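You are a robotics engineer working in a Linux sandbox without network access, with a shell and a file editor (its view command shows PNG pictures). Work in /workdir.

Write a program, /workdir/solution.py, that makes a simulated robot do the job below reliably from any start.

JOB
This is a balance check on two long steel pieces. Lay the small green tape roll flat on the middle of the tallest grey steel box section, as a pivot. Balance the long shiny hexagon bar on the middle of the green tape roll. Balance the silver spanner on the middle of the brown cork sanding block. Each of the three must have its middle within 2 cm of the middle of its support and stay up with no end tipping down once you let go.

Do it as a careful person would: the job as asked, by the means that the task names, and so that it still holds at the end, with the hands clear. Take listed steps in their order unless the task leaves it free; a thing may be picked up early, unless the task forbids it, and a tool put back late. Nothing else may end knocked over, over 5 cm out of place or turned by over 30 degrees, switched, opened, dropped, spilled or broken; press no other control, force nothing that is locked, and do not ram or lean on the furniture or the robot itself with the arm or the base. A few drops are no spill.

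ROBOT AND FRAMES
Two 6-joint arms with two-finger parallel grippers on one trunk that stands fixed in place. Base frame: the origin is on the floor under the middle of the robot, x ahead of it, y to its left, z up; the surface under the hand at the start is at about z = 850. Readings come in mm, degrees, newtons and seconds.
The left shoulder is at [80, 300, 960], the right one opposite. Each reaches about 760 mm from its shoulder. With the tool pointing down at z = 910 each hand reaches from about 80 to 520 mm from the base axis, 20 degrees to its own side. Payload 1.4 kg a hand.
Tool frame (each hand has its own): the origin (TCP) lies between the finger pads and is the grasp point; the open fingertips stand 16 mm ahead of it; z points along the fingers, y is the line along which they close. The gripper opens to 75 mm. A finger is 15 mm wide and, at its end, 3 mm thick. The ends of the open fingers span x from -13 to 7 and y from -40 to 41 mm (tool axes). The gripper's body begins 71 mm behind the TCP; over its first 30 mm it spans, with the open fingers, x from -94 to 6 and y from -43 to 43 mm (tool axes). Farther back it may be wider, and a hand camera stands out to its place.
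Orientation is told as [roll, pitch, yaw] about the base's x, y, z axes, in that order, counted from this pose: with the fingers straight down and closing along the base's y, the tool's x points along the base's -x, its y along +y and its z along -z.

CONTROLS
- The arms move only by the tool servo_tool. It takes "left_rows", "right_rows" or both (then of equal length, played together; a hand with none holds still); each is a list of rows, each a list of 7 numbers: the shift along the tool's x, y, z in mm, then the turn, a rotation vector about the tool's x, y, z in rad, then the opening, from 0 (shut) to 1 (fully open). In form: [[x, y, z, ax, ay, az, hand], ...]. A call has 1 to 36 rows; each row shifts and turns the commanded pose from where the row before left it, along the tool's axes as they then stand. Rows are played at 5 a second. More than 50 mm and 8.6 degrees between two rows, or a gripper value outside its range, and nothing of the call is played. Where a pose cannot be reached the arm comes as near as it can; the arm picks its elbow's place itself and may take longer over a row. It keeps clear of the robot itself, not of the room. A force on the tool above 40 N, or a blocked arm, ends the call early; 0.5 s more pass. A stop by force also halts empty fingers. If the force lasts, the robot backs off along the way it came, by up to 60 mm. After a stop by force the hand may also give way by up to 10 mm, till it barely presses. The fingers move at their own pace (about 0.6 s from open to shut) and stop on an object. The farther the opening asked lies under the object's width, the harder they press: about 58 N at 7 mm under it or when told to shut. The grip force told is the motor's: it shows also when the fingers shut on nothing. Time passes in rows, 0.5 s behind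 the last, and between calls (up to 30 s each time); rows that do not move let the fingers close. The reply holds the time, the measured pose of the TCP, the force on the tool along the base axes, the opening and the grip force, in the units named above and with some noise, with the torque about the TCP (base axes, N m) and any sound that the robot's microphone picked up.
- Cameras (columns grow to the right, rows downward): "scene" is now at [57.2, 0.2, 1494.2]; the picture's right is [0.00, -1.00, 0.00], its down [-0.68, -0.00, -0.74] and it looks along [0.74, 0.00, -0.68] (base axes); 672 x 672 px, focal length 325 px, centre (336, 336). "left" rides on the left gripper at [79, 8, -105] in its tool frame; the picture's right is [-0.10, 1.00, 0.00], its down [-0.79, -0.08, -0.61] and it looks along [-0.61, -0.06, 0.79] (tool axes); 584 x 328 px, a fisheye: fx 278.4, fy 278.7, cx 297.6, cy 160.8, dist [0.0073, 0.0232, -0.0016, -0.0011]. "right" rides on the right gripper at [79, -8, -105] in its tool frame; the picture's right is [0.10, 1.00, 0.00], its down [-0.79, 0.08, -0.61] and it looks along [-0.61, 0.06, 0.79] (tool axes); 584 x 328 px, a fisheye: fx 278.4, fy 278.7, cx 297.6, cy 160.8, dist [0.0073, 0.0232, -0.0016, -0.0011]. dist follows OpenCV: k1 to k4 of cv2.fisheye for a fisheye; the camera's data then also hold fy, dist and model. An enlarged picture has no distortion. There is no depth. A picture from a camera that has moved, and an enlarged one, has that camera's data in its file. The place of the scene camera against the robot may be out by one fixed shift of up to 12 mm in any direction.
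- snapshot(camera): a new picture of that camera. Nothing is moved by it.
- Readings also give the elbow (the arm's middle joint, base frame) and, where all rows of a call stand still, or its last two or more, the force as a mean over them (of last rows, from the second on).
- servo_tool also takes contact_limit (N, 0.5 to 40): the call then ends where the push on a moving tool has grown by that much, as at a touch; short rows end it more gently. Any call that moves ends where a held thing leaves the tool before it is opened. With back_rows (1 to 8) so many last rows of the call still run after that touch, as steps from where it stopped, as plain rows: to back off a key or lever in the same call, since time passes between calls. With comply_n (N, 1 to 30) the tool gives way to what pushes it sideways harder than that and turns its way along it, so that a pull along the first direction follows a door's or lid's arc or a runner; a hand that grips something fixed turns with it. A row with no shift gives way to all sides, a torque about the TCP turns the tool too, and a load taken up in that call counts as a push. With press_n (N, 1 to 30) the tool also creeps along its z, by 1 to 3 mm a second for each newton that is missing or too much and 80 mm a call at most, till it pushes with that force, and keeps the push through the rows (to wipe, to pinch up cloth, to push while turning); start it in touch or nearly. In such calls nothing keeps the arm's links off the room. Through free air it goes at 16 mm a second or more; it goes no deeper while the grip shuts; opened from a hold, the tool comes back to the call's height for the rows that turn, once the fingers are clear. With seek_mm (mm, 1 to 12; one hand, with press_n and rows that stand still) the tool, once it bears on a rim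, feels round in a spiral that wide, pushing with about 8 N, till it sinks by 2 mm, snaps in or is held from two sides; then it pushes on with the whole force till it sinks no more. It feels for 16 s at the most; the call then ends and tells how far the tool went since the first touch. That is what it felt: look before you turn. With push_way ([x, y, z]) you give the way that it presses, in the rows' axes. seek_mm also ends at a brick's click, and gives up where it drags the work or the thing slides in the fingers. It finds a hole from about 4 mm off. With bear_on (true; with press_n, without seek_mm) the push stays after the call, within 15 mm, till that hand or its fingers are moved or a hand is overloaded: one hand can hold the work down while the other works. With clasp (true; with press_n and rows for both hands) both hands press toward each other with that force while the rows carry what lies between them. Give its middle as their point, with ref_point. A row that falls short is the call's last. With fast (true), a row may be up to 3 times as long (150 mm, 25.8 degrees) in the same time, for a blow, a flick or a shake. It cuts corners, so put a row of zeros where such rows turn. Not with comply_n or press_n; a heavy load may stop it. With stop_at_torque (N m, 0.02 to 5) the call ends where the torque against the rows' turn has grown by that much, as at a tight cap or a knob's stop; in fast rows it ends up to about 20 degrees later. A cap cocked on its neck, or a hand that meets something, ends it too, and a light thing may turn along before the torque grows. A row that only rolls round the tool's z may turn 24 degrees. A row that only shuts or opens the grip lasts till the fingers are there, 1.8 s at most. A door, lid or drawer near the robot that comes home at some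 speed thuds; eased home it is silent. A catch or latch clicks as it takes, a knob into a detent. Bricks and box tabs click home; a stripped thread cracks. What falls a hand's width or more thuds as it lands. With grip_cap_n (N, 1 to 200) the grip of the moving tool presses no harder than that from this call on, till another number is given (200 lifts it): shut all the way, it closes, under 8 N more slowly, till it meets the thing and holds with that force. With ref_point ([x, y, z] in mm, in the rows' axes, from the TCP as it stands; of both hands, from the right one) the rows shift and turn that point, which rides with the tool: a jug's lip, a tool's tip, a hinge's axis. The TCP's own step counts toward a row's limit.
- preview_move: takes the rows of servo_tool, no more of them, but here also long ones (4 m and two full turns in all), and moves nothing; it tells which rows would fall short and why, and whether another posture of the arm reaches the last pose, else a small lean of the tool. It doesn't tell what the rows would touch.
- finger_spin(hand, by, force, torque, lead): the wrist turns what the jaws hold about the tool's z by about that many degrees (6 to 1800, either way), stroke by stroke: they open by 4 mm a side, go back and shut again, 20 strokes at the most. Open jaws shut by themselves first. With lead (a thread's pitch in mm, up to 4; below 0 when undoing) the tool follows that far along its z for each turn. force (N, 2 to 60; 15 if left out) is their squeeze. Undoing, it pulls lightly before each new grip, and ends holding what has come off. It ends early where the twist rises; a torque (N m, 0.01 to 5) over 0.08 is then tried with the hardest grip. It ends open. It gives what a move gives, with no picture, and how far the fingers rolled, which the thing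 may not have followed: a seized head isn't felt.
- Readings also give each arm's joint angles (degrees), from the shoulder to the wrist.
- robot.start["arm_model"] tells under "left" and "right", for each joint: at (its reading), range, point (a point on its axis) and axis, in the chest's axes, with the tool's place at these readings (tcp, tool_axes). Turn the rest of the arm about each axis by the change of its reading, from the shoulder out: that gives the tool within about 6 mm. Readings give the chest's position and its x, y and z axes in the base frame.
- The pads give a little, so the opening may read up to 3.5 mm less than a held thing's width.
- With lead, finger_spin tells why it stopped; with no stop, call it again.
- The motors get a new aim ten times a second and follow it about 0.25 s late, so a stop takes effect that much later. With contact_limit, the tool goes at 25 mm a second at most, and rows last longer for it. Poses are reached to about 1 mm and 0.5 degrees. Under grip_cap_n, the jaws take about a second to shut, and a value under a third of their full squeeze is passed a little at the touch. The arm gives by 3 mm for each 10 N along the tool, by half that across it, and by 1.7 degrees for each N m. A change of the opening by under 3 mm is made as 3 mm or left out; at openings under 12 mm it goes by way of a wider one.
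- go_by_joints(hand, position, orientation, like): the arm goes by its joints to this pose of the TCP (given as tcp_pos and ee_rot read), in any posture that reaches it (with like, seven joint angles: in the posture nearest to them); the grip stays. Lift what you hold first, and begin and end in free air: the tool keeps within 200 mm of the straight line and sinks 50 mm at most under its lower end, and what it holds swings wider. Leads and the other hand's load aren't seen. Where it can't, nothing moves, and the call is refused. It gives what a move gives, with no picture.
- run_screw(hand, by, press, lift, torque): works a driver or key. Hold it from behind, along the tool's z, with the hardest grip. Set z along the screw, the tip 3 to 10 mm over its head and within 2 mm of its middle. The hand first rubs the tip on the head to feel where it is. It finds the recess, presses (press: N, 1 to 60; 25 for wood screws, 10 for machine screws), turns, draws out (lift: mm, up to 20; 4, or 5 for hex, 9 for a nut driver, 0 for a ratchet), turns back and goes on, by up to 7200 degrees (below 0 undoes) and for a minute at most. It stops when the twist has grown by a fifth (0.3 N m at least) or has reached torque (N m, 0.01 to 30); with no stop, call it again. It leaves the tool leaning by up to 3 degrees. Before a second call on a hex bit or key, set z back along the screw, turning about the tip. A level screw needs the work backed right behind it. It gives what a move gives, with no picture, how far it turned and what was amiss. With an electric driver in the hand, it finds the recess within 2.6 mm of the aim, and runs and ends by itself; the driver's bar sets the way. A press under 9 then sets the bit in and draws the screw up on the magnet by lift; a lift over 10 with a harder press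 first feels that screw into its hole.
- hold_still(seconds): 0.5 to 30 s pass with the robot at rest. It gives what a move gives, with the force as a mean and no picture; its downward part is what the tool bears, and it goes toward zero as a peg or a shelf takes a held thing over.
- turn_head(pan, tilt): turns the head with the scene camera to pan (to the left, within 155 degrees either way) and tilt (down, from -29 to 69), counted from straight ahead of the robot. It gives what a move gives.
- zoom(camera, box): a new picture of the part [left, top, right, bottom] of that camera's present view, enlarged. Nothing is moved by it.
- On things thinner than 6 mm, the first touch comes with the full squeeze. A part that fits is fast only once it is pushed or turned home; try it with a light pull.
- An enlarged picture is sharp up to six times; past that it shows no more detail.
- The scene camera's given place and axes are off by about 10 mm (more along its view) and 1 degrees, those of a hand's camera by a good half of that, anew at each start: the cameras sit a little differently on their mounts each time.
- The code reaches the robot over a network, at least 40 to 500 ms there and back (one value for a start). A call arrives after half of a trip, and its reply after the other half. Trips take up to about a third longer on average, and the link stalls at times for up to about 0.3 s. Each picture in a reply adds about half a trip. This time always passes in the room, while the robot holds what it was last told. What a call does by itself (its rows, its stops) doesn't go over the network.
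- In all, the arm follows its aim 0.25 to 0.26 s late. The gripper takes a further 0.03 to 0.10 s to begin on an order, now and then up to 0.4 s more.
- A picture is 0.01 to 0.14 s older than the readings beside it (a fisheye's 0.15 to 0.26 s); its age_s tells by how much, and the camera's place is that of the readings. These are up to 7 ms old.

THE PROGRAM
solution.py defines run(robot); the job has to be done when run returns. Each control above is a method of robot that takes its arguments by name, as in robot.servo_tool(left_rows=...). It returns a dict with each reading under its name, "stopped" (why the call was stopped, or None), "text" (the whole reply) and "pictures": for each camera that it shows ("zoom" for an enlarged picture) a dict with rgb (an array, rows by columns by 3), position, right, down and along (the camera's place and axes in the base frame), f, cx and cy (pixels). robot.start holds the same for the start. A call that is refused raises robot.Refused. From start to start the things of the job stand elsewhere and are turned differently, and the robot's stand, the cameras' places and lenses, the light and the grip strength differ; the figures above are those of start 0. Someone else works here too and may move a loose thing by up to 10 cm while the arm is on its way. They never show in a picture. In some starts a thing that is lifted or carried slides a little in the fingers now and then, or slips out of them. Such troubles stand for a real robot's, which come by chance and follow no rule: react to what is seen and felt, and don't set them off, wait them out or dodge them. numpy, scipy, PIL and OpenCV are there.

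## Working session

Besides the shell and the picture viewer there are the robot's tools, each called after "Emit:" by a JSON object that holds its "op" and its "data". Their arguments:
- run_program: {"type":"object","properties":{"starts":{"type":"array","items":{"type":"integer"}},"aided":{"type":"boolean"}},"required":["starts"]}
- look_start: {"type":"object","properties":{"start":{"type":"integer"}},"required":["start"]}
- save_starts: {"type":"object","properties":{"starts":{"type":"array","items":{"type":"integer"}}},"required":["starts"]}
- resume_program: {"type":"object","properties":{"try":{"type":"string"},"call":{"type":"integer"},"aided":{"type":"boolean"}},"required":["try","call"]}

Start 0 reads:
time: 0.0
left_tcp_pos: [395.8, 299.5, 886.6]
left_ee_rot: [0.4, 0.2, -0.5]
left_contact_force: [-1.3, 0.0, 0.1]
left_wrist_torque: [-0.02, -0.04, -0.02]
left_opening: 75.1
left_grasp_force: 0.0
left_joint angles: [0.3, 26.6, 0.0, 93.1, 60.5, 90.4, -0.2]
left_elbow: [198.1, 298.9, 1196.0]
right_tcp_pos: [396.2, -300.9, 884.0]
right_ee_rot: [0.3, 0.2, 0.0]
right_contact_force: [0.5, 0.2, 0.2]
right_wrist_torque: [0.04, 0.0, 0.01]
right_opening: 75.1
right_grasp_force: 0.1
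right_joint angles: [-0.3, 26.9, 0.0, 93.4, 60.0, 89.7, -0.3]
right_elbow: [199.0, -301.0, 1195.9]
chest position: [0.1, -0.0, 960.0]
chest axes: [[1.0, 0.0, 0.0], [0.0, 1.0, 0.0], [0.0, 0.0, 1.0]]
head pan, tilt: [0.1, 42.5]
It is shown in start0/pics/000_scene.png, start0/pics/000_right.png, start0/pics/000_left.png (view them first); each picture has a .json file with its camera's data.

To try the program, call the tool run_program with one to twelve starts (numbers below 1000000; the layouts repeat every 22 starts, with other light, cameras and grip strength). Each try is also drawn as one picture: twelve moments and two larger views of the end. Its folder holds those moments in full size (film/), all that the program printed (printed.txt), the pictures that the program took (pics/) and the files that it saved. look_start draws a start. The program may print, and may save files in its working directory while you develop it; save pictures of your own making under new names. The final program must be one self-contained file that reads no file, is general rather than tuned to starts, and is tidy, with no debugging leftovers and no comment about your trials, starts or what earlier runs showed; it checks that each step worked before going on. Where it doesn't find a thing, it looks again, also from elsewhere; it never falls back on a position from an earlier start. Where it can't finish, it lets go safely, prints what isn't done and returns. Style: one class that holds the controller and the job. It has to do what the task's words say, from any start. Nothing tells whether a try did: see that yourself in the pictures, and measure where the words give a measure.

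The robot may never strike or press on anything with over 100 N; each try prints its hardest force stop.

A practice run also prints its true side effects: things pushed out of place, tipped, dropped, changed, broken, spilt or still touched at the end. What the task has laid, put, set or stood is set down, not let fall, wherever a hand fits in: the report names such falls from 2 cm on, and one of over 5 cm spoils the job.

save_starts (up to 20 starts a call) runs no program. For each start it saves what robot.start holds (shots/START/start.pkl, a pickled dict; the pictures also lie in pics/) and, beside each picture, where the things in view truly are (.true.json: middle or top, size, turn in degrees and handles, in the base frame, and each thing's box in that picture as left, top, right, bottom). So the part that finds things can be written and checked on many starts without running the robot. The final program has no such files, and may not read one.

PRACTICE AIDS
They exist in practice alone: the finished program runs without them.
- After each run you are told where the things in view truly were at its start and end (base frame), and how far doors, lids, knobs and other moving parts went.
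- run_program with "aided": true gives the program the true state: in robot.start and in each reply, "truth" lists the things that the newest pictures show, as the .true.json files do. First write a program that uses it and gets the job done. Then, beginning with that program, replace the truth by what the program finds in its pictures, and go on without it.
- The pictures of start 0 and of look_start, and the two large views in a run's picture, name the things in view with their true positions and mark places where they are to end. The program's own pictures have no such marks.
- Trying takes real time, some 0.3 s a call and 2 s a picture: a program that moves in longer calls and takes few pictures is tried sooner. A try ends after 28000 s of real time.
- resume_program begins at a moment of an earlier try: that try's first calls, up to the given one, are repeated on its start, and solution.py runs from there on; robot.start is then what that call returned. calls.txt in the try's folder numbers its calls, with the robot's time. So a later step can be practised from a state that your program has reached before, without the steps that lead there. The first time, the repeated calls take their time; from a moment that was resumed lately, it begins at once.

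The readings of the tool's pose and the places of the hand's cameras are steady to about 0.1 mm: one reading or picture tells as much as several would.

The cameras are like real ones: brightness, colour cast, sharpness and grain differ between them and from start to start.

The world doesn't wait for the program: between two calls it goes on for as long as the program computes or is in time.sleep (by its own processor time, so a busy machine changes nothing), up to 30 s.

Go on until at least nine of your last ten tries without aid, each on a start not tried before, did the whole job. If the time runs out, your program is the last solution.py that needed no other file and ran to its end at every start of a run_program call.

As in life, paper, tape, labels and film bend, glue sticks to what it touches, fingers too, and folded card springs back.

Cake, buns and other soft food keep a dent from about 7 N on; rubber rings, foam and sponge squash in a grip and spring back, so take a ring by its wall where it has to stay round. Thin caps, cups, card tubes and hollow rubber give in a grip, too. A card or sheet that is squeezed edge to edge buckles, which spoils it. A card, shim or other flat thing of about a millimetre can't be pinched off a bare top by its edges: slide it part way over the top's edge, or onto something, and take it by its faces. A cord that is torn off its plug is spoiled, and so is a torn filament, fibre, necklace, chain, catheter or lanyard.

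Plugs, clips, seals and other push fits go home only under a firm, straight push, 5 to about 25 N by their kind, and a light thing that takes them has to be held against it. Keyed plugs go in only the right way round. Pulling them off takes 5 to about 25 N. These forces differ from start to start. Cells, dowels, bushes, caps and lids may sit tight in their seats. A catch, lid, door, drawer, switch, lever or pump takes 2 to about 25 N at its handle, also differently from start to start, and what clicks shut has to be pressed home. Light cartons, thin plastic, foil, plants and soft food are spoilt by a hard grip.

```bash
cd /workdir && ls -laR . | head -50 && cat start0/pics/*.json && nproc && free -g && python3 -V && pip list 2>/dev/null
```

```text
.:
total 16
drwxr-xr-x  4 agent agent 4096 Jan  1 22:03 .
drwxr-xr-x 22 root  root  4096 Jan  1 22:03 ..
drwxr-xr-x  2 agent agent 4096 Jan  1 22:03 pics
drwxr-xr-x  3 agent agent 4096 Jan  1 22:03 start0

./pics:
total 8
drwxr-xr-x 2 agent agent 4096 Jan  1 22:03 .
drwxr-xr-x 4 agent agent 4096 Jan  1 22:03 ..

./start0:
total 12
drwxr-xr-x 3 agent agent 4096 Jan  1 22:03 .
drwxr-xr-x 4 agent agent 4096 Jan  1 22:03 ..
drwxr-xr-x 2 agent agent 4096 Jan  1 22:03 pics

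./start0/pics:
total 1172
drwxr-xr-x 2 agent agent   4096 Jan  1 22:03 .
drwxr-xr-x 3 agent agent   4096 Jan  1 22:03 ..
-rw-r--r-- 1 agent agent    273 Jan  1  1970 000_left.json
-rw-r--r-- 1 agent agent 259615 Jan  1  1970 000_left.png
-rw-r--r-- 1 agent agent    272 Jan  1  1970 000_right.json
-rw-r--r-- 1 agent agent 274633 Jan  1  1970 000_right.png
-rw-r--r-- 1 agent agent    190 Jan  1  1970 000_scene.json
-rw-r--r-- 1 agent agent 637538 Jan  1  1970 000_scene.png
{"position": [317.3, 307.2, 991.2], "right": [0.1068, 0.9943, 0.0062], "down": [0.7882, -0.0885, 0.6091], "along": [0.6062, -0.0601, -0.7931], "f": 278.4, "cx": 297.6, "cy": 160.8, "fy": 278.7, "dist": [0.0073, 0.0232, -0.0016, -0.0011], "model": "fisheye", "age_s": 0.229}{"position": [318.3, -308.7, 988.4], "right": [-0.0978, 0.9952, 0.0056], "down": [0.7892, 0.0741, 0.6096], "along": [0.6062, 0.064, -0.7927], "f": 278.4, "cx": 297.6, "cy": 160.8, "fy": 278.7, "dist": [0.0073, 0.0232, -0.0016, -0.0011], "model": "fisheye", "age_s": 0.181}{"position": [57.2, 0.2, 1494.2], "right": [0.0021, -1.0, 0.0], "down": [-0.6762, -0.0014, -0.7367], "along": [0.7367, 0.0015, -0.6762], "f": 325.4, "cx": 336.0, "cy": 336.0, "age_s": 0.049}2
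               total        used        free      shared  buff/cache   available
Mem:               3           0           3           0           0           3
Swap:              0           0           0
Python 3.13.15
```

View /workdir/start0/pics/000_scene.png

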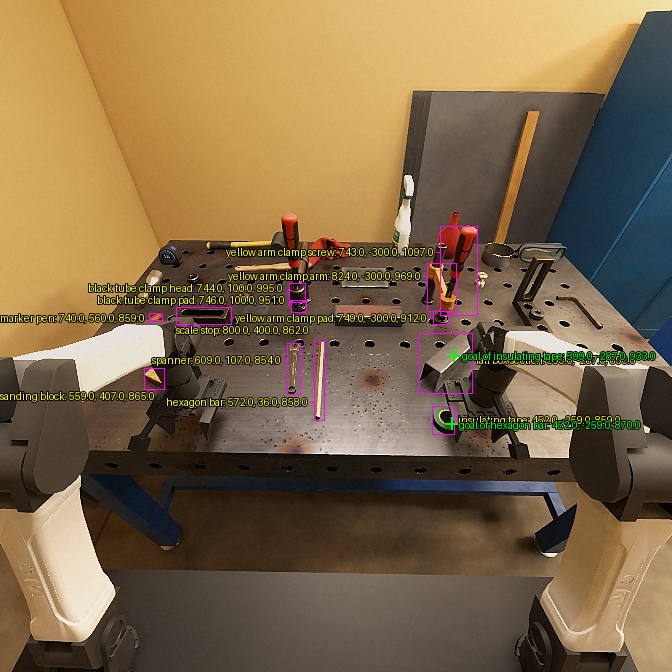

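View /workdir/start0/pics/000_left.png

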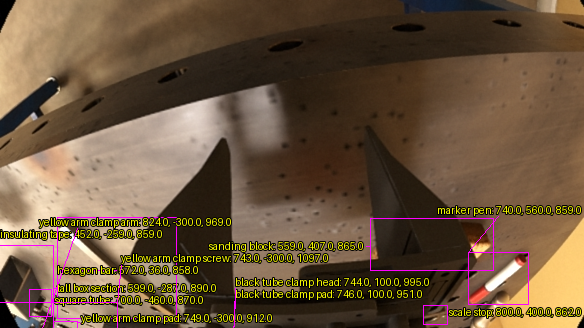

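View /workdir/start0/pics/000_right.png

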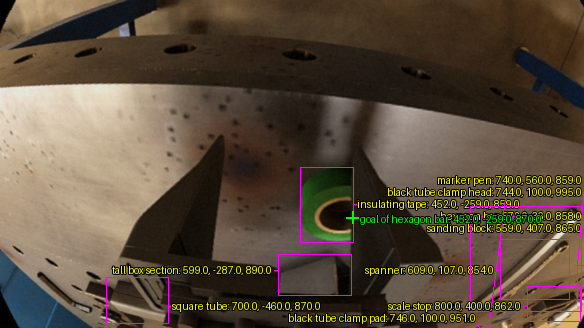

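Emit:
{"op": "save_starts", "data": {"starts": [0,1,2,3,4,5,6,7,8,9,10,11,12,13,14,15,16,17,18,19]}}

```text
shots/0: start.pkl, pics/000_scene.true.json, pics/000_right.true.json, pics/000_left.true.json
shots/1: start.pkl, pics/000_scene.true.json, pics/000_right.true.json, pics/000_left.true.json
shots/2: start.pkl, pics/000_scene.true.json, pics/000_right.true.json, pics/000_left.true.json
shots/3: start.pkl, pics/000_scene.true.json, pics/000_right.true.json, pics/000_left.true.json
shots/4: start.pkl, pics/000_scene.true.json, pics/000_right.true.json, pics/000_left.true.json
shots/5: start.pkl, pics/000_scene.true.json, pics/000_right.true.json, pics/000_left.true.json
shots/6: start.pkl, pics/000_scene.true.json, pics/000_right.true.json, pics/000_left.true.json
shots/7: start.pkl, pics/000_scene.true.json, pics/000_right.true.json, pics/000_left.true.json
shots/8: start.pkl, pics/000_scene.true.json, pics/000_right.true.json, pics/000_left.true.json
shots/9: start.pkl, pics/000_scene.true.json, pics/000_right.true.json, pics/000_left.true.json
shots/10: start.pkl, pics/000_scene.true.json, pics/000_right.true.json, pics/000_left.true.json
shots/11: start.pkl, pics/000_scene.true.json, pics/000_right.true.json, pics/000_left.true.json
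shots/12: start.pkl, pics/000_scene.true.json, pics/000_right.true.json, pics/000_left.true.json
shots/13: start.pkl, pics/000_scene.true.json, pics/000_right.true.json, pics/000_left.true.json
shots/14: start.pkl, pics/000_scene.true.json, pics/000_right.true.json, pics/000_left.true.json
shots/15: start.pkl, pics/000_scene.true.json, pics/000_right.true.json, pics/000_left.true.json
shots/16: start.pkl, pics/000_scene.true.json, pics/000_right.true.json, pics/000_left.true.json
shots/17: start.pkl, pics/000_scene.true.json, pics/000_right.true.json, pics/000_left.true.json
shots/18: start.pkl, pics/000_scene.true.json, pics/000_right.true.json, pics/000_left.true.json
shots/19: start.pkl, pics/000_scene.true.json, pics/000_right.true.json, pics/000_left.true.json
```

Emit:
{"op": "save_starts", "data": {"starts": [20,21,22,23,24,25,26,27,28,29,30,31,32,33,34,35,36,37,38,39]}}

```text
shots/20: start.pkl, pics/000_scene.true.json, pics/000_right.true.json, pics/000_left.true.json
shots/21: start.pkl, pics/000_scene.true.json, pics/000_right.true.json, pics/000_left.true.json
shots/22: start.pkl, pics/000_scene.true.json, pics/000_right.true.json, pics/000_left.true.json
shots/23: start.pkl, pics/000_scene.true.json, pics/000_right.true.json, pics/000_left.true.json
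shots/24: start.pkl, pics/000_scene.true.json, pics/000_right.true.json, pics/000_left.true.json
shots/25: start.pkl, pics/000_scene.true.json, pics/000_right.true.json, pics/000_left.true.json
shots/26: start.pkl, pics/000_scene.true.json, pics/000_right.true.json, pics/000_left.true.json
shots/27: start.pkl, pics/000_scene.true.json, pics/000_right.true.json, pics/000_left.true.json
shots/28: start.pkl, pics/000_scene.true.json, pics/000_right.true.json, pics/000_left.true.json
shots/29: start.pkl, pics/000_scene.true.json, pics/000_right.true.json, pics/000_left.true.json
shots/30: start.pkl, pics/000_scene.true.json, pics/000_right.true.json, pics/000_left.true.json
shots/31: start.pkl, pics/000_scene.true.json, pics/000_right.true.json, pics/000_left.true.json
shots/32: start.pkl, pics/000_scene.true.json, pics/000_right.true.json, pics/000_left.true.json
shots/33: start.pkl, pics/000_scene.true.json, pics/000_right.true.json, pics/000_left.true.json
shots/34: start.pkl, pics/000_scene.true.json, pics/000_right.true.json, pics/000_left.true.json
shots/35: start.pkl, pics/000_scene.true.json, pics/000_right.true.json, pics/000_left.true.json
shots/36: start.pkl, pics/000_scene.true.json, pics/000_right.true.json, pics/000_left.true.json
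shots/37: start.pkl, pics/000_scene.true.json, pics/000_right.true.json, pics/000_left.true.json
shots/38: start.pkl, pics/000_scene.true.json, pics/000_right.true.json, pics/000_left.true.json
shots/39: start.pkl, pics/000_scene.true.json, pics/000_right.true.json, pics/000_left.true.json
```

```bash
cd /workdir && ls shots shots/0 shots/0/pics && cat shots/0/pics/000_scene.true.json && python3 -c "
import pickle
s=pickle.load(open('shots/0/start.pkl','rb'))
for k,v in s.items():
    if k=='pictures':
        for c,p in v.items():
            print(c,{a:(b.shape if hasattr(b,'shape') else b) for a,b in p.items()})
    else: print(k,v)
"; python3 -c "
import numpy, scipy, cv2, PIL
print(numpy.__version__, scipy.__version__, cv2.__version__, PIL.__version__)
for m in ['torch','sklearn','matplotlib','numba','skimage']:
    try: __import__(m); print(m,'ok')
    except Exception as e: print(m,'no')
"; which gcc g++ cc
```

```text
shots:
0
1
10
11
12
13
14
15
16
17
18
19
2
20
21
22
23
24
25
26
27
28
29
3
30
31
32
33
34
35
36
37
38
39
4
5
6
7
8
9

shots/0:
pics
start.pkl

shots/0/pics:
000_left.json
000_left.png
000_left.true.json
000_right.json
000_right.png
000_right.true.json
000_scene.json
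000_scene.png
000_scene.true.json
{"time_s": 0.0, "things": [{"name": "insulating tape", "centre": [452.0, -259.0, 859.0], "size": [62.0, 62.0, 19.0], "yaw": 129.0, "tilt": 0, "foot_top_z": [850.0, 869.0], "box": [432, 406, 454, 434]}, {"name": "tall box section", "centre": [599.0, -287.0, 890.0], "size": [150.0, 50.0, 80.0], "yaw": -47.0, "tilt": 0, "foot_top_z": [850.0, 930.0], "box": [419, 333, 472, 393]}, {"name": "spanner", "centre": [609.0, 107.0, 854.0], "size": [174.0, 30.0, 9.0], "yaw": 4.0, "tilt": 1, "foot_top_z": [848.0, 859.0], "handles": [[609.0, 106.0, 854.0]], "box": [287, 343, 300, 394]}, {"name": "sanding block", "centre": [559.0, 407.0, 865.0], "size": [110.0, 62.0, 30.0], "yaw": -115.0, "tilt": 0, "foot_top_z": [850.0, 880.0], "box": [144, 368, 164, 389]}, {"name": "hexagon bar", "centre": [572.0, 36.0, 858.0], "size": [240.0, 14.0, 16.0], "yaw": 0.0, "tilt": 0, "foot_top_z": [850.0, 866.0], "box": [314, 341, 324, 420]}, {"name": "square tube", "centre": [700.0, -460.0, 870.0], "size": [160.0, 40.0, 40.0], "yaw": -90.0, "tilt": 0, "foot_top_z": [850.0, 890.0]}, {"name": "yellow arm clamp pad", "centre": [749.0, -300.0, 912.0], "moves": "slides", "axis": [0.03, 0.0, -1.0], "now": 0.0, "shut_open": [-20.0, 48.0], "box": [433, 311, 449, 324]}, {"name": "yellow arm clamp screw", "centre": [743.0, -300.0, 1097.0], "handles": [[741.0, -300.0, 1145.0]], "moves": "turns", "axis": [0.03, 0.0, -1.0], "pivot": [749.0, -300.0, 902.0], "now": 0.0, "shut_open": [-1800.0, 4320.0], "box": [440, 226, 477, 315]}, {"name": "black tube clamp pad", "centre": [746.0, 100.0, 951.0], "moves": "slides", "axis": [0.04, 0.0, -1.0], "now": 0.0, "shut_open": [-10.0, 48.0], "box": [291, 300, 306, 312]}, {"name": "black tube clamp head", "centre": [744.0, 100.0, 995.0], "moves": "turns",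 "axis": [1.0, 0.0, 0.04], "pivot": [744.0, 100.0, 995.0], "now": 0.0, "shut_open": [-170.0, 170.0], "box": [289, 283, 305, 302]}, {"name": "scale stop", "centre": [800.0, 400.0, 862.0], "size": [150.0, 50.0, 25.0], "yaw": -90.0, "tilt": 0, "foot_top_z": [850.0, 875.0], "box": [176, 307, 231, 324]}, {"name": "marker pen", "centre": [740.0, 560.0, 859.0], "size": [135.0, 20.0, 18.0], "yaw": -20.0, "tilt": 0, "foot_top_z": [850.0, 868.0], "box": [149, 313, 162, 320]}, {"name": "yellow arm clamp arm", "centre": [824.0, -300.0, 969.0], "handles": [[826.0, -300.0, 969.0]], "moves": "slides", "axis": [-0.03, 0.0, 1.0], "now": -0.0, "shut_open": [-88.0, 64.0], "box": [427, 263, 456, 311]}]}stopped None
text time: 0.0
left_tcp_pos: [395.8, 299.5, 886.6]
left_ee_rot: [0.4, 0.2, -0.5]
left_contact_force: [-1.3, 0.0, 0.1]
left_wrist_torque: [-0.02, -0.04, -0.02]
left_opening: 75.1
left_grasp_force: 0.0
left_joint angles: [0.3, 26.6, 0.0, 93.1, 60.5, 90.4, -0.2]
left_elbow: [198.1, 298.9, 1196.0]
right_tcp_pos: [396.2, -300.9, 884.0]
right_ee_rot: [0.3, 0.2, 0.0]
right_contact_force: [0.5, 0.2, 0.2]
right_wrist_torque: [0.04, 0.0, 0.01]
right_opening: 75.1
right_grasp_force: 0.1
right_joint angles: [-0.3, 26.9, 0.0, 93.4, 60.0, 89.7, -0.3]
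right_elbow: [199.0, -301.0, 1195.9]
chest position: [0.1, -0.0, 960.0]
chest axes: [[1.0, 0.0, 0.0], [0.0, 1.0, 0.0], [0.0, 0.0, 1.0]]
head pan, tilt: [0.1, 42.5]
time 0.0
left_tcp_pos [395.8, 299.5, 886.6]
left_ee_rot [0.4, 0.2, -0.5]
left_contact_force [-1.3, 0.0, 0.1]
left_wrist_torque [-0.02, -0.04, -0.02]
left_opening 75.1
left_grasp_force 0.0
left_joint angles [0.3, 26.6, 0.0, 93.1, 60.5, 90.4, -0.2]
left_elbow [198.1, 298.9, 1196.0]
right_tcp_pos [396.2, -300.9, 884.0]
right_ee_rot [0.3, 0.2, 0.0]
right_contact_force [0.5, 0.2, 0.2]
right_wrist_torque [0.04, 0.0, 0.01]
right_opening 75.1
right_grasp_force 0.1
right_joint angles [-0.3, 26.9, 0.0, 93.4, 60.0, 89.7, -0.3]
right_elbow [199.0, -301.0, 1195.9]
chest position [0.1, -0.0, 960.0]
chest axes [[1.0, 0.0, 0.0], [0.0, 1.0, 0.0], [0.0, 0.0, 1.0]]
head pan, tilt [0.1, 42.5]
scene {'position': (3,), 'right': (3,), 'down': (3,), 'along': (3,), 'f': 325.4, 'cx': 336.0, 'cy': 336.0, 'age_s': 0.049, 'rgb': (672, 672, 3)}
right {'position': (3,), 'right': (3,), 'down': (3,), 'along': (3,), 'f': 278.4, 'cx': 297.6, 'cy': 160.8, 'fy': 278.7, 'dist': (4,), 'model': 'fisheye', 'age_s': 0.181, 'rgb': (328, 584, 3)}
left {'position': (3,), 'right': (3,), 'down': (3,), 'along': (3,), 'f': 278.4, 'cx': 297.6, 'cy': 160.8, 'fy': 278.7, 'dist': (4,), 'model': 'fisheye', 'age_s': 0.229, 'rgb': (328, 584, 3)}
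arm_model {'left': {'at': [0.29, 26.6, 0.0, 93.12, 60.48, 90.39, -0.22], 'range': [[-148.0, 173.0], [-88.0, 118.0], [0.0, 0.0], [2.0, 175.0], [-88.0, 88.0], [2.0, 178.0], [-118.0, 118.0]], 'point': [[60.0, 300.0, -40.9], [80.0, 299.9, 0.0], [80.0, 299.9, 0.0], [198.2, 299.3, 236.0], [440.7, 298.0, 166.7], [480.0, 297.8, 92.6], [440.4, 298.3, 57.4]], 'axis': [[0.0, 0.0, -1.0], [0.0051, 1.0, 0.0], [0.0, 0.0, 0.0], [0.0051, 1.0, 0.0], [0.0051, 1.0, 0.0], [1.0, -0.0051, -0.0034], [0.0034, -0.0069, 1.0]], 'slides': [False, False, False, False, False, False, False], 'tcp': [395.9, 299.6, -73.4], 'tool_axes': [[-1.0, 0.0089, 0.0034], [0.0089, 0.9999, 0.0068], [-0.0034, 0.0069, -1.0]]}, 'right': {'at': [-0.27, 26.85, 0.0, 93.36, 60.01, 89.69, -0.28], 'range': [[-148.0, 173.0], [-88.0, 118.0], [0.0, 0.0], [2.0, 175.0], [-88.0, 88.0], [2.0, 178.0], [-118.0, 118.0]], 'point': [[60.0, -300.0, -40.9], [80.0, -300.1, 0.0], [80.0, -300.1, 0.0], [199.2, -300.6, 235.5], [441.1, -301.7, 164.1], [480.4, -301.9, 90.0], [440.7, -301.6, 54.8]], 'axis': [[0.0, 0.0, 1.0], [0.0046, 1.0, 0.0], [0.0, 0.0, 0.0], [0.0046, 1.0, 0.0], [0.0046, 1.0, 0.0], [-1.0, 0.0046, 0.0039], [-0.0039, 0.0055, -1.0]], 'slides': [False, False, False, False, False, False, False], 'tcp': [396.2, -300.9, -76.0], 'tool_axes': [[-1.0, -0.0002, 0.0039], [-0.0002, 1.0, 0.0055], [-0.0039, 0.0055, -1.0]]}}
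2.3.5 1.16.1 4.12.0 12.3.0
torch no
sklearn no
matplotlib no
numba no
skimage nowhich: no gcc in (/usr/local/sbin:/usr/local/bin:/usr/sbin:/usr/bin:/sbin:/bin)
which: no g++ in (/usr/local/sbin:/usr/local/bin:/usr/sbin:/usr/bin:/sbin:/bin)
which: no cc in (/usr/local/sbin:/usr/local/bin:/usr/sbin:/usr/bin:/sbin:/bin)
```

```bash
cd /workdir && cat > dev_list.py <<'E'
import json,pickle,sys
for s in range(40):
    T={}
    for c in ['scene','left','right']:
        for t in json.load(open(f'shots/{s}/pics/000_{c}.true.json'))['things']:
            T.setdefault(t['name'],t)
    st=pickle.load(open(f'shots/{s}/start.pkl','rb'))
    print(s,'L',st['left_tcp_pos'],'R',st['right_tcp_pos'],'chest',st['chest position'],st['head pan, tilt'], st['pictures']['scene']['f'])
    for n in ['insulating tape','tall box section','hexagon bar','spanner','sanding block']:
        t=T.get(n)
        print('    ',n,t and (t['centre'],t['size'],t['yaw'],t['tilt']))
    print('      others:',[(n,[int(v) for v in t['centre']]) for n,t in T.items() if n not in ['insulating tape','tall box section','hexagon bar','spanner','sanding block'] and 'clamp' not in n])
E
python3 dev_list.py | head -200
```

```text
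0 L [395.8, 299.5, 886.6] R [396.2, -300.9, 884.0] chest [0.1, -0.0, 960.0] [0.1, 42.5] 325.4
     insulating tape ([452.0, -259.0, 859.0], [62.0, 62.0, 19.0], 129.0, 0)
     tall box section ([599.0, -287.0, 890.0], [150.0, 50.0, 80.0], -47.0, 0)
     hexagon bar ([572.0, 36.0, 858.0], [240.0, 14.0, 16.0], 0.0, 0)
     spanner ([609.0, 107.0, 854.0], [174.0, 30.0, 9.0], 4.0, 1)
     sanding block ([559.0, 407.0, 865.0], [110.0, 62.0, 30.0], -115.0, 0)
      others: [('square tube', [700, -460, 870]), ('scale stop', [800, 400, 862]), ('marker pen', [740, 560, 859])]
1 L [393.3, 303.4, 891.1] R [306.2, -302.5, 884.4] chest [0.1, 0.1, 960.0] [-4.2, 50.7] 290.2
     insulating tape ([395.0, -173.0, 859.0], [62.0, 62.0, 19.0], -174.0, 0)
     tall box section ([521.0, -269.0, 890.0], [150.0, 50.0, 80.0], -11.0, 0)
     hexagon bar ([587.0, -89.0, 858.0], [240.0, 14.0, 16.0], 0.0, 0)
     spanner ([542.0, 83.0, 854.0], [174.0, 30.0, 9.0], 0.0, 1)
     sanding block ([510.0, 207.0, 865.0], [110.0, 62.0, 30.0], 63.0, 0)
      others: [('square tube', [700, -310, 870])]
2 L [399.4, 299.5, 885.7] R [308.7, -302.8, 885.1] chest [0.0, -0.1, 960.0] [-3.3, 55.6] 267.4
     insulating tape ([383.0, -233.0, 859.0], [62.0, 62.0, 19.0], -114.0, 0)
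     tall box section ([528.0, -264.0, 890.0], [150.0, 50.0, 80.0], 135.0, 0)
     hexagon bar ([593.0, -54.0, 858.0], [240.0, 14.0, 16.0], 0.0, 0)
     spanner ([393.0, 258.0, 854.0], [174.0, 30.0, 9.0], 0.0, 1)
     sanding block ([548.0, 227.0, 865.0], [110.0, 62.0, 30.0], 92.0, 0)
      others: [('square tube', [650, -410, 870]), ('scale stop', [750, 450, 862]), ('marker pen', [690, 610, 859])]
3 L [399.2, 296.9, 884.8] R [250.2, -599.1, 881.0] chest [0.0, 0.0, 959.9] [-6.0, 60.1] 307.9
     insulating tape ([447.0, -294.0, 859.0], [62.0, 62.0, 19.0], 134.0, 0)
     tall box section ([598.0, -425.0, 890.0], [150.0, 50.0, 80.0], 132.0, 0)
     hexagon bar ([676.0, -156.0, 858.0], [240.0, 14.0, 16.0], 0.0, 0)
     spanner ([469.0, -71.0, 854.0], [174.0, 30.0, 9.0], 0.0, 1)
     sanding block ([426.0, 137.0, 865.0], [110.0, 62.0, 30.0], 10.0, 0)
      others: []
4 L [396.5, 299.9, 885.1] R [395.2, -302.6, 884.4] chest [-0.0, -0.0, 960.1] [0.6, 47.3] 304.5
     insulating tape ([489.0, -185.0, 859.0], [62.0, 62.0, 19.0], -24.0, 0)
     tall box section ([535.0, -395.0, 890.0], [150.0, 50.0, 80.0], -94.0, 0)
     hexagon bar ([518.0, -98.0, 858.0], [240.0, 14.0, 16.0], 0.0, 0)
     spanner ([567.0, 77.0, 854.0], [174.0, 30.0, 9.0], 0.0, 1)
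     sanding block ([551.0, 318.0, 865.0], [110.0, 62.0, 30.0], 5.0, 0)
      others: [('square tube', [650, -360, 870]), ('locking bolt head', [750, -500, 882]), ('scale stop', [750, 500, 862]), ('angle stop', [763, -500, 937])]
5 L [396.8, 299.8, 884.3] R [396.8, -303.0, 884.2] chest [-0.1, -0.1, 960.0] [11.7, 51.6] 342.3
     insulating tape ([370.0, 5.0, 859.0], [62.0, 62.0, 19.0], -143.0, 0)
     tall box section ([475.0, -151.0, 890.0], [150.0, 50.0, 80.0], 50.0, 0)
     hexagon bar ([356.0, 147.0, 858.0], [240.0, 14.0, 16.0], 0.0, 0)
     spanner ([415.0, 346.0, 854.0], [174.0, 30.0, 9.0], 0.0, 1)
     sanding block ([541.0, 482.0, 865.0], [110.0, 62.0, 30.0], 74.0, 0)
      others: [('square tube', [600, -310, 870]), ('locking bolt head', [700, -450, 882]), ('angle stop', [713, -450, 937]), ('wide box section', [700, 50, 870]), ('scale stop', [700, 550, 862])]
6 L [396.8, 302.9, 885.6] R [393.3, -302.9, 884.6] chest [-0.1, 0.1, 960.0] [6.8, 55.7] 254.6
     insulating tape ([456.0, -254.0, 859.0], [62.0, 62.0, 19.0], 175.0, 0)
     tall box section ([564.0, -136.0, 890.0], [150.0, 50.0, 80.0], 161.0, 0)
     hexagon bar ([469.0, 73.0, 858.0], [240.0, 14.0, 16.0], 0.0, 0)
     spanner ([495.0, 23.0, 854.0], [174.0, 30.0, 9.0], 0.0, 1)
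     sanding block ([419.0, 166.0, 865.0], [110.0, 62.0, 30.0], 17.0, 0)
      others: [('square tube', [650, -310, 870]), ('locking bolt head', [750, -450, 882]), ('angle stop', [763, -450, 937]), ('scale stop', [750, 550, 862]), ('wide box section', [750, 50, 870])]
7 L [397.2, 299.8, 886.7] R [398.6, -301.0, 885.3] chest [-0.0, 0.0, 960.1] [-3.9, 46.6] 257.4
     insulating tape ([536.0, -192.0, 859.0], [62.0, 62.0, 19.0], -156.0, 0)
     tall box section ([569.0, -340.0, 890.0], [150.0, 50.0, 80.0], 162.0, 0)
     hexagon bar ([556.0, -80.0, 858.0], [240.0, 14.0, 16.0], 0.0, 0)
     spanner ([515.0, 126.0, 854.0], [174.0, 30.0, 9.0], 0.0, 1)
     sanding block ([604.0, 303.0, 865.0], [110.0, 62.0, 30.0], -159.0, 0)
      others: [('square tube', [750, -510, 870]), ('marker pen', [790, 510, 859])]
8 L [396.3, 299.7, 885.5] R [306.1, -302.6, 884.1] chest [0.0, -0.3, 960.1] [-1.4, 41.9] 305.9
     insulating tape ([488.0, -188.0, 859.0], [62.0, 62.0, 19.0], 24.0, 0)
     tall box section ([540.0, -370.0, 890.0], [150.0, 50.0, 80.0], 11.0, 0)
     hexagon bar ([547.0, -21.0, 858.0], [240.0, 14.0, 16.0], 0.0, 0)
     spanner ([650.0, 135.0, 854.0], [174.0, 30.0, 9.0], 0.0, 1)
     sanding block ([612.0, 331.0, 865.0], [110.0, 62.0, 30.0], 52.0, 0)
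      others: [('square tube', [700, -260, 870])]
9 L [393.6, 297.4, 890.1] R [396.9, -303.5, 884.7] chest [0.1, -0.1, 960.1] [1.6, 56.0] 321.7
     insulating tape ([385.0, -217.0, 859.0], [62.0, 62.0, 19.0], -172.0, 0)
     tall box section ([490.0, -141.0, 890.0], [150.0, 50.0, 80.0], -116.0, 0)
     hexagon bar ([511.0, 27.0, 858.0], [240.0, 14.0, 16.0], 0.0, 0)
     spanner ([505.0, 186.0, 854.0], [174.0, 30.0, 9.0], 0.0, 1)
     sanding block ([551.0, 271.0, 865.0], [110.0, 62.0, 30.0], -148.0, 0)
      others: [('square tube', [650, -310, 870]), ('locking bolt head', [750, -450, 882]), ('angle stop', [763, -450, 937]), ('wide box section', [750, 50, 870]), ('scale stop', [750, 550, 862])]
10 L [396.8, 301.2, 884.8] R [397.3, -299.3, 884.2] chest [-0.0, 0.1, 959.9] [0.5, 50.5] 301.5
     insulating tape ([583.0, -153.0, 859.0], [62.0, 62.0, 19.0], -8.0, 0)
     tall box section ([624.0, -345.0, 890.0], [150.0, 50.0, 80.0], -83.0, 0)
     hexagon bar ([532.0, -84.0, 858.0], [240.0, 14.0, 16.0], 0.0, 0)
     spanner ([631.0, 136.0, 854.0], [174.0, 30.0, 9.0], 0.0, 1)
     sanding block ([469.0, 308.0, 865.0], [110.0, 62.0, 30.0], 87.0, 0)
      others: [('square tube', [750, -410, 870])]
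11 L [399.3, 302.7, 885.1] R [397.7, -301.5, 884.8] chest [-0.1, -0.0, 960.2] [5.7, 62.1] 306.5
     insulating tape ([425.0, -41.0, 859.0], [62.0, 62.0, 19.0], -47.0, 0)
     tall box section ([550.0, -137.0, 890.0], [150.0, 50.0, 80.0], 124.0, 0)
     hexagon bar ([463.0, 164.0, 858.0], [240.0, 14.0, 16.0], 0.0, 0)
     spanner ([366.0, 274.0, 854.0], [174.0, 30.0, 9.0], 0.0, 1)
     sanding block ([546.0, 446.0, 865.0], [110.0, 62.0, 30.0], -82.0, 0)
      others: [('square tube', [600, -310, 870]), ('locking bolt head', [700, -450, 882]), ('angle stop', [713, -450, 937]), ('scale stop', [700, 550, 862]), ('wide box section', [700, 50, 870])]
12 L [394.2, 300.3, 888.7] R [399.0, -299.1, 884.9] chest [-0.1, 0.1, 960.1] [9.6, 61.8] 286.5
     insulating tape ([436.0, -91.0, 859.0], [62.0, 62.0, 19.0], -113.0, 0)
     tall box section ([590.0, -56.0, 890.0], [150.0, 50.0, 80.0], 101.0, 0)
     hexagon bar ([525.0, 64.0, 858.0], [240.0, 14.0, 16.0], 0.0, 0)
     spanner ([394.0, 210.0, 854.0], [174.0, 30.0, 9.0], 0.0, 1)
     sanding block ([536.0, 384.0, 865.0], [110.0, 62.0, 30.0], 83.0, 0)
      others: [('square tube', [650, -310, 870]), ('locking bolt head', [750, -450, 882]), ('angle stop', [763, -450, 937]), ('wide box section', [750, 50, 870]), ('scale stop', [750, 550, 862])]
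13 L [395.0, 299.3, 888.1] R [327.1, -535.9, 886.6] chest [-0.1, 0.0, 960.0] [3.6, 49.3] 262.2
     insulating tape ([448.0, -300.0, 859.0], [62.0, 62.0, 19.0], 109.0, 0)
     tall box section ([566.0, -322.0, 890.0], [150.0, 50.0, 80.0], 72.0, 0)
     hexagon bar ([466.0, 36.0, 858.0], [240.0, 14.0, 16.0], 0.0, 0)
     spanner ([487.0, 226.0, 854.0], [174.0, 30.0, 9.0], 0.0, 1)
     sanding block ([474.0, 338.0, 865.0], [110.0, 62.0, 30.0], -112.0, 0)
      others: [('wide box section', [750, 150, 870])]
14 L [399.3, 300.4, 885.8] R [395.8, -302.8, 884.9] chest [-0.1, -0.0, 959.9] [-8.5, 48.3] 302.2
     insulating tape ([343.0, -289.0, 859.0], [62.0, 62.0, 19.0], 0.0, 0)
     tall box section ([509.0, -457.0, 890.0], [150.0, 50.0, 80.0], -116.0, 0)
     hexagon bar ([563.0, -211.0, 858.0], [240.0, 14.0, 16.0], 0.0, 0)
     spanner ([481.0, -69.0, 854.0], [174.0, 30.0, 9.0], 0.0, 1)
     sanding block ([576.0, 134.0, 865.0], [110.0, 62.0, 30.0], 137.0, 0)
      others: [('square tube', [600, -360, 870]), ('locking bolt head', [700, -500, 882]), ('scale stop', [700, 500, 862]), ('angle stop', [713, -500, 937])]
15 L [396.7, 301.1, 885.7] R [397.4, -297.5, 884.3] chest [0.2, -0.0, 960.1] [25.9, 45.8] 275.1
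     insulating tape ([464.0, -1.0, 859.0], [62.0, 62.0, 19.0], 72.0, 0)
     tall box section ([579.0, 81.0, 890.0], [150.0, 50.0, 80.0], 1.0, 0)
     hexagon bar ([498.0, 175.0, 858.0], [240.0, 14.0, 16.0], 0.0, 0)
     spanner ([518.0, 286.0, 854.0], [174.0, 30.0, 9.0], 0.0, 1)
     sanding block ([462.0, 466.0, 865.0], [110.0, 62.0, 30.0], 25.0, 0)
      others: [('square tube', [650, -360, 870]), ('scale stop', [750, 500, 862]), ('locking bolt head', [750, -500, 882]), ('angle stop', [763, -500, 937])]
16 L [398.1, 297.1, 885.4] R [396.6, -299.9, 884.1] chest [-0.1, 0.2, 960.0] [4.9, 50.9] 341.1
     insulating tape ([452.0, -154.0, 859.0], [62.0, 62.0, 19.0], -8.0, 0)
     tall box section ([668.0, -135.0, 890.0], [150.0, 50.0, 80.0], 76.0, 0)
     hexagon bar ([512.0, -17.0, 858.0], [240.0, 14.0, 16.0], 0.0, 0)
     spanner ([398.0, 219.0, 854.0], [174.0, 30.0, 9.0], 0.0, 1)
     sanding block ([480.0, 328.0, 865.0], [110.0, 62.0, 30.0], -160.0, 0)
      others: [('square tube', [650, -360, 870]), ('locking bolt head', [750, -500, 882]), ('scale stop', [750, 500, 862]), ('angle stop', [763, -500, 937])]
17 L [398.3, 303.2, 885.9] R [301.8, -559.5, 886.9] chest [0.0, 0.0, 960.2] [-8.9, 46.6] 261.6
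     insulating tape ([440.0, -342.0, 859.0], [62.0, 62.0, 19.0], -120.0, 0)
     tall box section ([461.0, -187.0, 890.0], [150.0, 50.0, 80.0], 154.0, 0)
     hexagon bar ([542.0, -16.0, 858.0], [240.0, 14.0, 16.0], 0.0, 0)
     spanner ([562.0, 72.0, 854.0], [174.0, 30.0, 9.0], 0.0, 1)
     sanding block ([403.0, 206.0, 865.0], [110.0, 62.0, 30.0], -155.0, 0)
      others: [('wide box section', [750, 100, 870])]
18 L [397.4, 300.6, 885.5] R [398.1, -297.4, 884.3] chest [0.0, -0.1, 960.1] [14.9, 55.8] 316.4
     insulating tape ([443.0, -66.0, 859.0], [62.0, 62.0, 19.0], 72.0, 0)
     tall box section ([590.0, -110.0, 890.0], [150.0, 50.0, 80.0], 46.0, 0)
     hexagon bar ([492.0, 107.0, 858.0], [240.0, 14.0, 16.0], 0.0, 0)
     spanner ([449.0, 246.0, 854.0], [174.0, 30.0, 9.0], 0.0, 1)
     sanding block ([418.0, 429.0, 865.0], [110.0, 62.0, 30.0], -34.0, 0)
      others: [('square tube', [700, -260, 870]), ('locking bolt head', [800, -400, 882]), ('wide box section', [800, 100, 870])]
19 L [397.6, 300.0, 885.9] R [397.8, -302.7, 884.8] chest [0.1, -0.0, 960.1] [17.0, 42.1] 328.1
     insulating tape ([466.0, 177.0, 859.0], [62.0, 62.0, 19.0], 4.0, 0)
     tall box section ([597.0, 30.0, 890.0], [150.0, 50.0, 80.0], -33.0, 0)
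     hexagon bar ([606.0, 250.0, 858.0], [240.0, 14.0, 16.0], 0.0, 0)
     spanner ([555.0, 392.0, 854.0], [174.0, 30.0, 9.0], 0.0, 1)
     sanding block ([539.0, 586.0, 865.0], [110.0, 62.0, 30.0], 4.0, 0)
      others: [('square tube', [650, -310, 870]), ('locking bolt head', [750, -450, 882]), ('angle stop', [763, -450, 937]), ('wide box section', [750, 50, 870]), ('scale stop', [750, 550, 862])]
20 L [397.7, 298.6, 885.4] R [399.0, -300.7, 885.0] chest [0.2, -0.1, 960.1] [12.0, 55.0] 327.6
     insulating tape ([367.0, -201.0, 859.0], [62.0, 62.0, 19.0], 29.0, 0)
     tall box section ([543.0, -162.0, 890.0], [150.0, 50.0, 80.0], 169.0, 0)
     hexagon bar ([431.0, -23.0, 858.0], [240.0, 14.0, 16.0], 0.0, 0)
     spanner ([478.0, 210.0, 854.0], [174.0, 30.0, 9.0], 0.0, 1)
     sanding block ([433.0, 373.0, 865.0], [110.0, 62.0, 30.0], -7.0, 0)
      others: [('square tube', [650, -310, 870]), ('locking bolt head', [750, -450, 882]), ('angle stop', [763, -450, 937]), ('wide box section', [750, 50, 870]), ('scale stop', [750, 550, 862])]
21 L [396.2, 303.2, 884.7] R [396.5, -300.1, 884.3] chest [0.0, 0.1, 960.1] [6.1, 44.8] 299.2
     insulating tape ([433.0, -177.0, 859.0], [62.0, 62.0, 19.0], -75.0, 0)
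     tall box section ([579.0, -200.0, 890.0], [150.0, 50.0, 80.0], 65.0, 0)
     hexagon bar ([493.0, -6.0, 858.0], [240.0, 14.0, 16.0], 0.0, 0)
     spanner ([464.0, 192.0, 854.0], [174.0, 30.0, 9.0], 0.0, 1)
     sanding block ([529.0, 325.0, 865.0], [110.0, 62.0, 30.0], -141.0, 0)
      others: [('square tube', [700, -310, 870]), ('locking bolt head', [800, -450, 882])]
22 L [394.8, 299.0, 886.9] R [396.0, -300.8, 884.4] chest [-0.1, -0.1, 959.8] [2.5, 57.8] 299.1
     insulating tape ([452.0, -259.0, 859.0], [62.0, 62.0, 19.0], 129.0, 0)
     tall box section ([599.0, -287.0, 890.0], [150.0, 50.0, 80.0], -47.0, 0)
     hexagon bar ([572.0, 36.0, 858.0], [240.0, 14.0, 16.0], 0.0, 0)
     spanner ([609.0, 107.0, 854.0], [174.0, 30.0, 9.0], 4.0, 1)
     sanding block ([559.0, 407.0, 865.0], [110.0, 62.0, 30.0], -115.0, 0)
      others: [('square tube', [700, -460, 870]), ('scale stop', [800, 400, 862]), ('marker pen', [740, 560, 859])]
23 L [393.1, 303.2, 890.0] R [306.2, -302.2, 884.6] chest [-0.0, 0.1, 960.0] [3.0, 60.2] 267.2
     insulating tape ([395.0, -173.0, 859.0], [62.0, 62.0, 19.0], -174.0, 0)
     tall box section ([521.0, -269.0, 890.0], [150.0, 50.0, 80.0], -11.0, 0)
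     hexagon bar ([587.0, -89.0, 858.0], [240.0, 14.0, 16.0], 0.0, 0)
     spanner ([542.0, 83.0, 854.0], [174.0, 30.0, 9.0], 0.0, 1)
     sanding block ([510.0, 207.0, 865.0], [110.0, 62.0, 30.0], 63.0, 0)
      others: [('square tube', [700, -310, 870])]
24 L [399.3, 298.9, 885.4] R [308.6, -300.0, 884.8] chest [-0.0, 0.1, 960.1] [-6.9, 58.5] 284.1
     insulating tape ([383.0, -233.0, 859.0], [62.0, 62.0, 19.0], -114.0, 0)
     tall box section ([528.0, -264.0, 890.0], [150.0, 50.0, 80.0], 135.0, 0)
     hexagon bar ([593.0, -54.0, 858.0], [240.0, 14.0, 16.0], 0.0, 0)
     spanner ([393.0, 258.0, 854.0], [174.0, 30.0, 9.0], 0.0, 1)
     sanding block ([548.0, 227.0, 865.0], [110.0, 62.0, 30.0], 92.0, 0)
      others: [('square tube', [650, -410, 870]), ('scale stop', [750, 450, 862]), ('marker pen', [690, 610, 859])]
25 L [399.0, 299.3, 885.0] R [250.1, -598.9, 880.9] chest [-0.0, 0.0, 960.0] [-5.6, 57.5] 252.8
     insulating tape ([447.0, -294.0, 859.0], [62.0, 62.0, 19.0], 134.0, 0)
     tall box section ([598.0, -425.0, 890.0], [150.0, 50.0, 80.0], 132.0, 0)
     hexagon bar ([676.0, -156.0, 858.0], [240.0, 14.0, 16.0], 0.0, 0)
     spanner ([469.0, -71.0, 854.0], [174.0, 30.0, 9.0], 0.0, 1)
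     sanding block ([426.0, 137.0, 865.0], [110.0, 62.0, 30.0], 10.0, 0)
      others: []
26 L [396.8, 302.9, 885.2] R [395.4, -302.8, 884.3] chest [-0.1, -0.2, 960.0] [-1.2, 53.3] 319.1
     insulating tape ([489.0, -185.0, 859.0], [62.0, 62.0, 19.0], -24.0, 0)
     tall box section ([535.0, -395.0, 890.0], [150.0, 50.0, 80.0], -94.0, 0)
     hexagon bar ([518.0, -98.0, 858.0], [240.0, 14.0, 16.0], 0.0, 0)
     spanner ([567.0, 77.0, 854.0], [174.0, 30.0, 9.0], 0.0, 1)
     sanding block ([551.0, 318.0, 865.0], [110.0, 62.0, 30.0], 5.0, 0)
      others: [('square tube', [650, -360, 870]), ('locking bolt head', [750, -500, 882]), ('scale stop', [750, 500, 862]), ('angle stop', [763, -500, 937])]
27 L [396.8, 303.0, 884.9] R [396.7, -303.3, 884.2] chest [0.0, 0.1, 959.9] [8.4, 58.9] 311.3
     insulating tape ([370.0, 5.0, 859.0], [62.0, 62.0, 19.0], -143.0, 0)
     tall box section ([475.0, -151.0, 890.0], [150.0, 50.0, 80.0], 50.0, 0)
     hexagon bar ([356.0, 147.0, 858.0], [240.0, 14.0, 16.0], 0.0, 0)
     spanner ([415.0, 346.0, 854.0], [174.0, 30.0, 9.0], 0.0, 1)
     sanding block ([541.0, 482.0, 865.0], [110.0, 62.0, 30.0], 74.0, 0)
      others: [('square tube', [600, -310, 870]), ('locking bolt head', [700, -450, 882]), ('angle stop', [713, -450, 937]), ('scale stop', [700, 550, 862]), ('wide box section', [700, 50, 870])]
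28 L [396.8, 299.7, 885.5] R [393.2, -302.7, 884.6] chest [0.0, -0.2, 959.8] [-0.9, 49.8] 335.0
     insulating tape ([456.0, -254.0, 859.0], [62.0, 62.0, 19.0], 175.0, 0)
     tall box section ([564.0, -136.0, 890.0], [150.0, 50.0, 80.0], 161.0, 0)
     hexagon bar ([469.0, 73.0, 858.0], [240.0, 14.0, 16.0], 0.0, 0)
```

```bash
cd /workdir && mkdir -p view && python3 -c "
import pickle,numpy as np,cv2
for g in range(4):
    ims=[]
    for s in range(g*6,g*6+6):
        st=pickle.load(open(f'shots/{s}/start.pkl','rb'))
        im=st['pictures']['scene']['rgb'][190:490,60:660]
        im=cv2.resize(im,None,fx=1.6,fy=1.6,interpolation=cv2.INTER_CUBIC)
        im=np.ascontiguousarray(im)
        cv2.putText(im,str(s),(10,30),0,1,(255,0,255),2)
        ims.append(im)
    M=np.vstack([np.hstack(ims[i:i+2]) for i in (0,2,4)])
    cv2.imwrite(f'view/m{g}.png',M[...,::-1])
"
```

```text
(no output)
```

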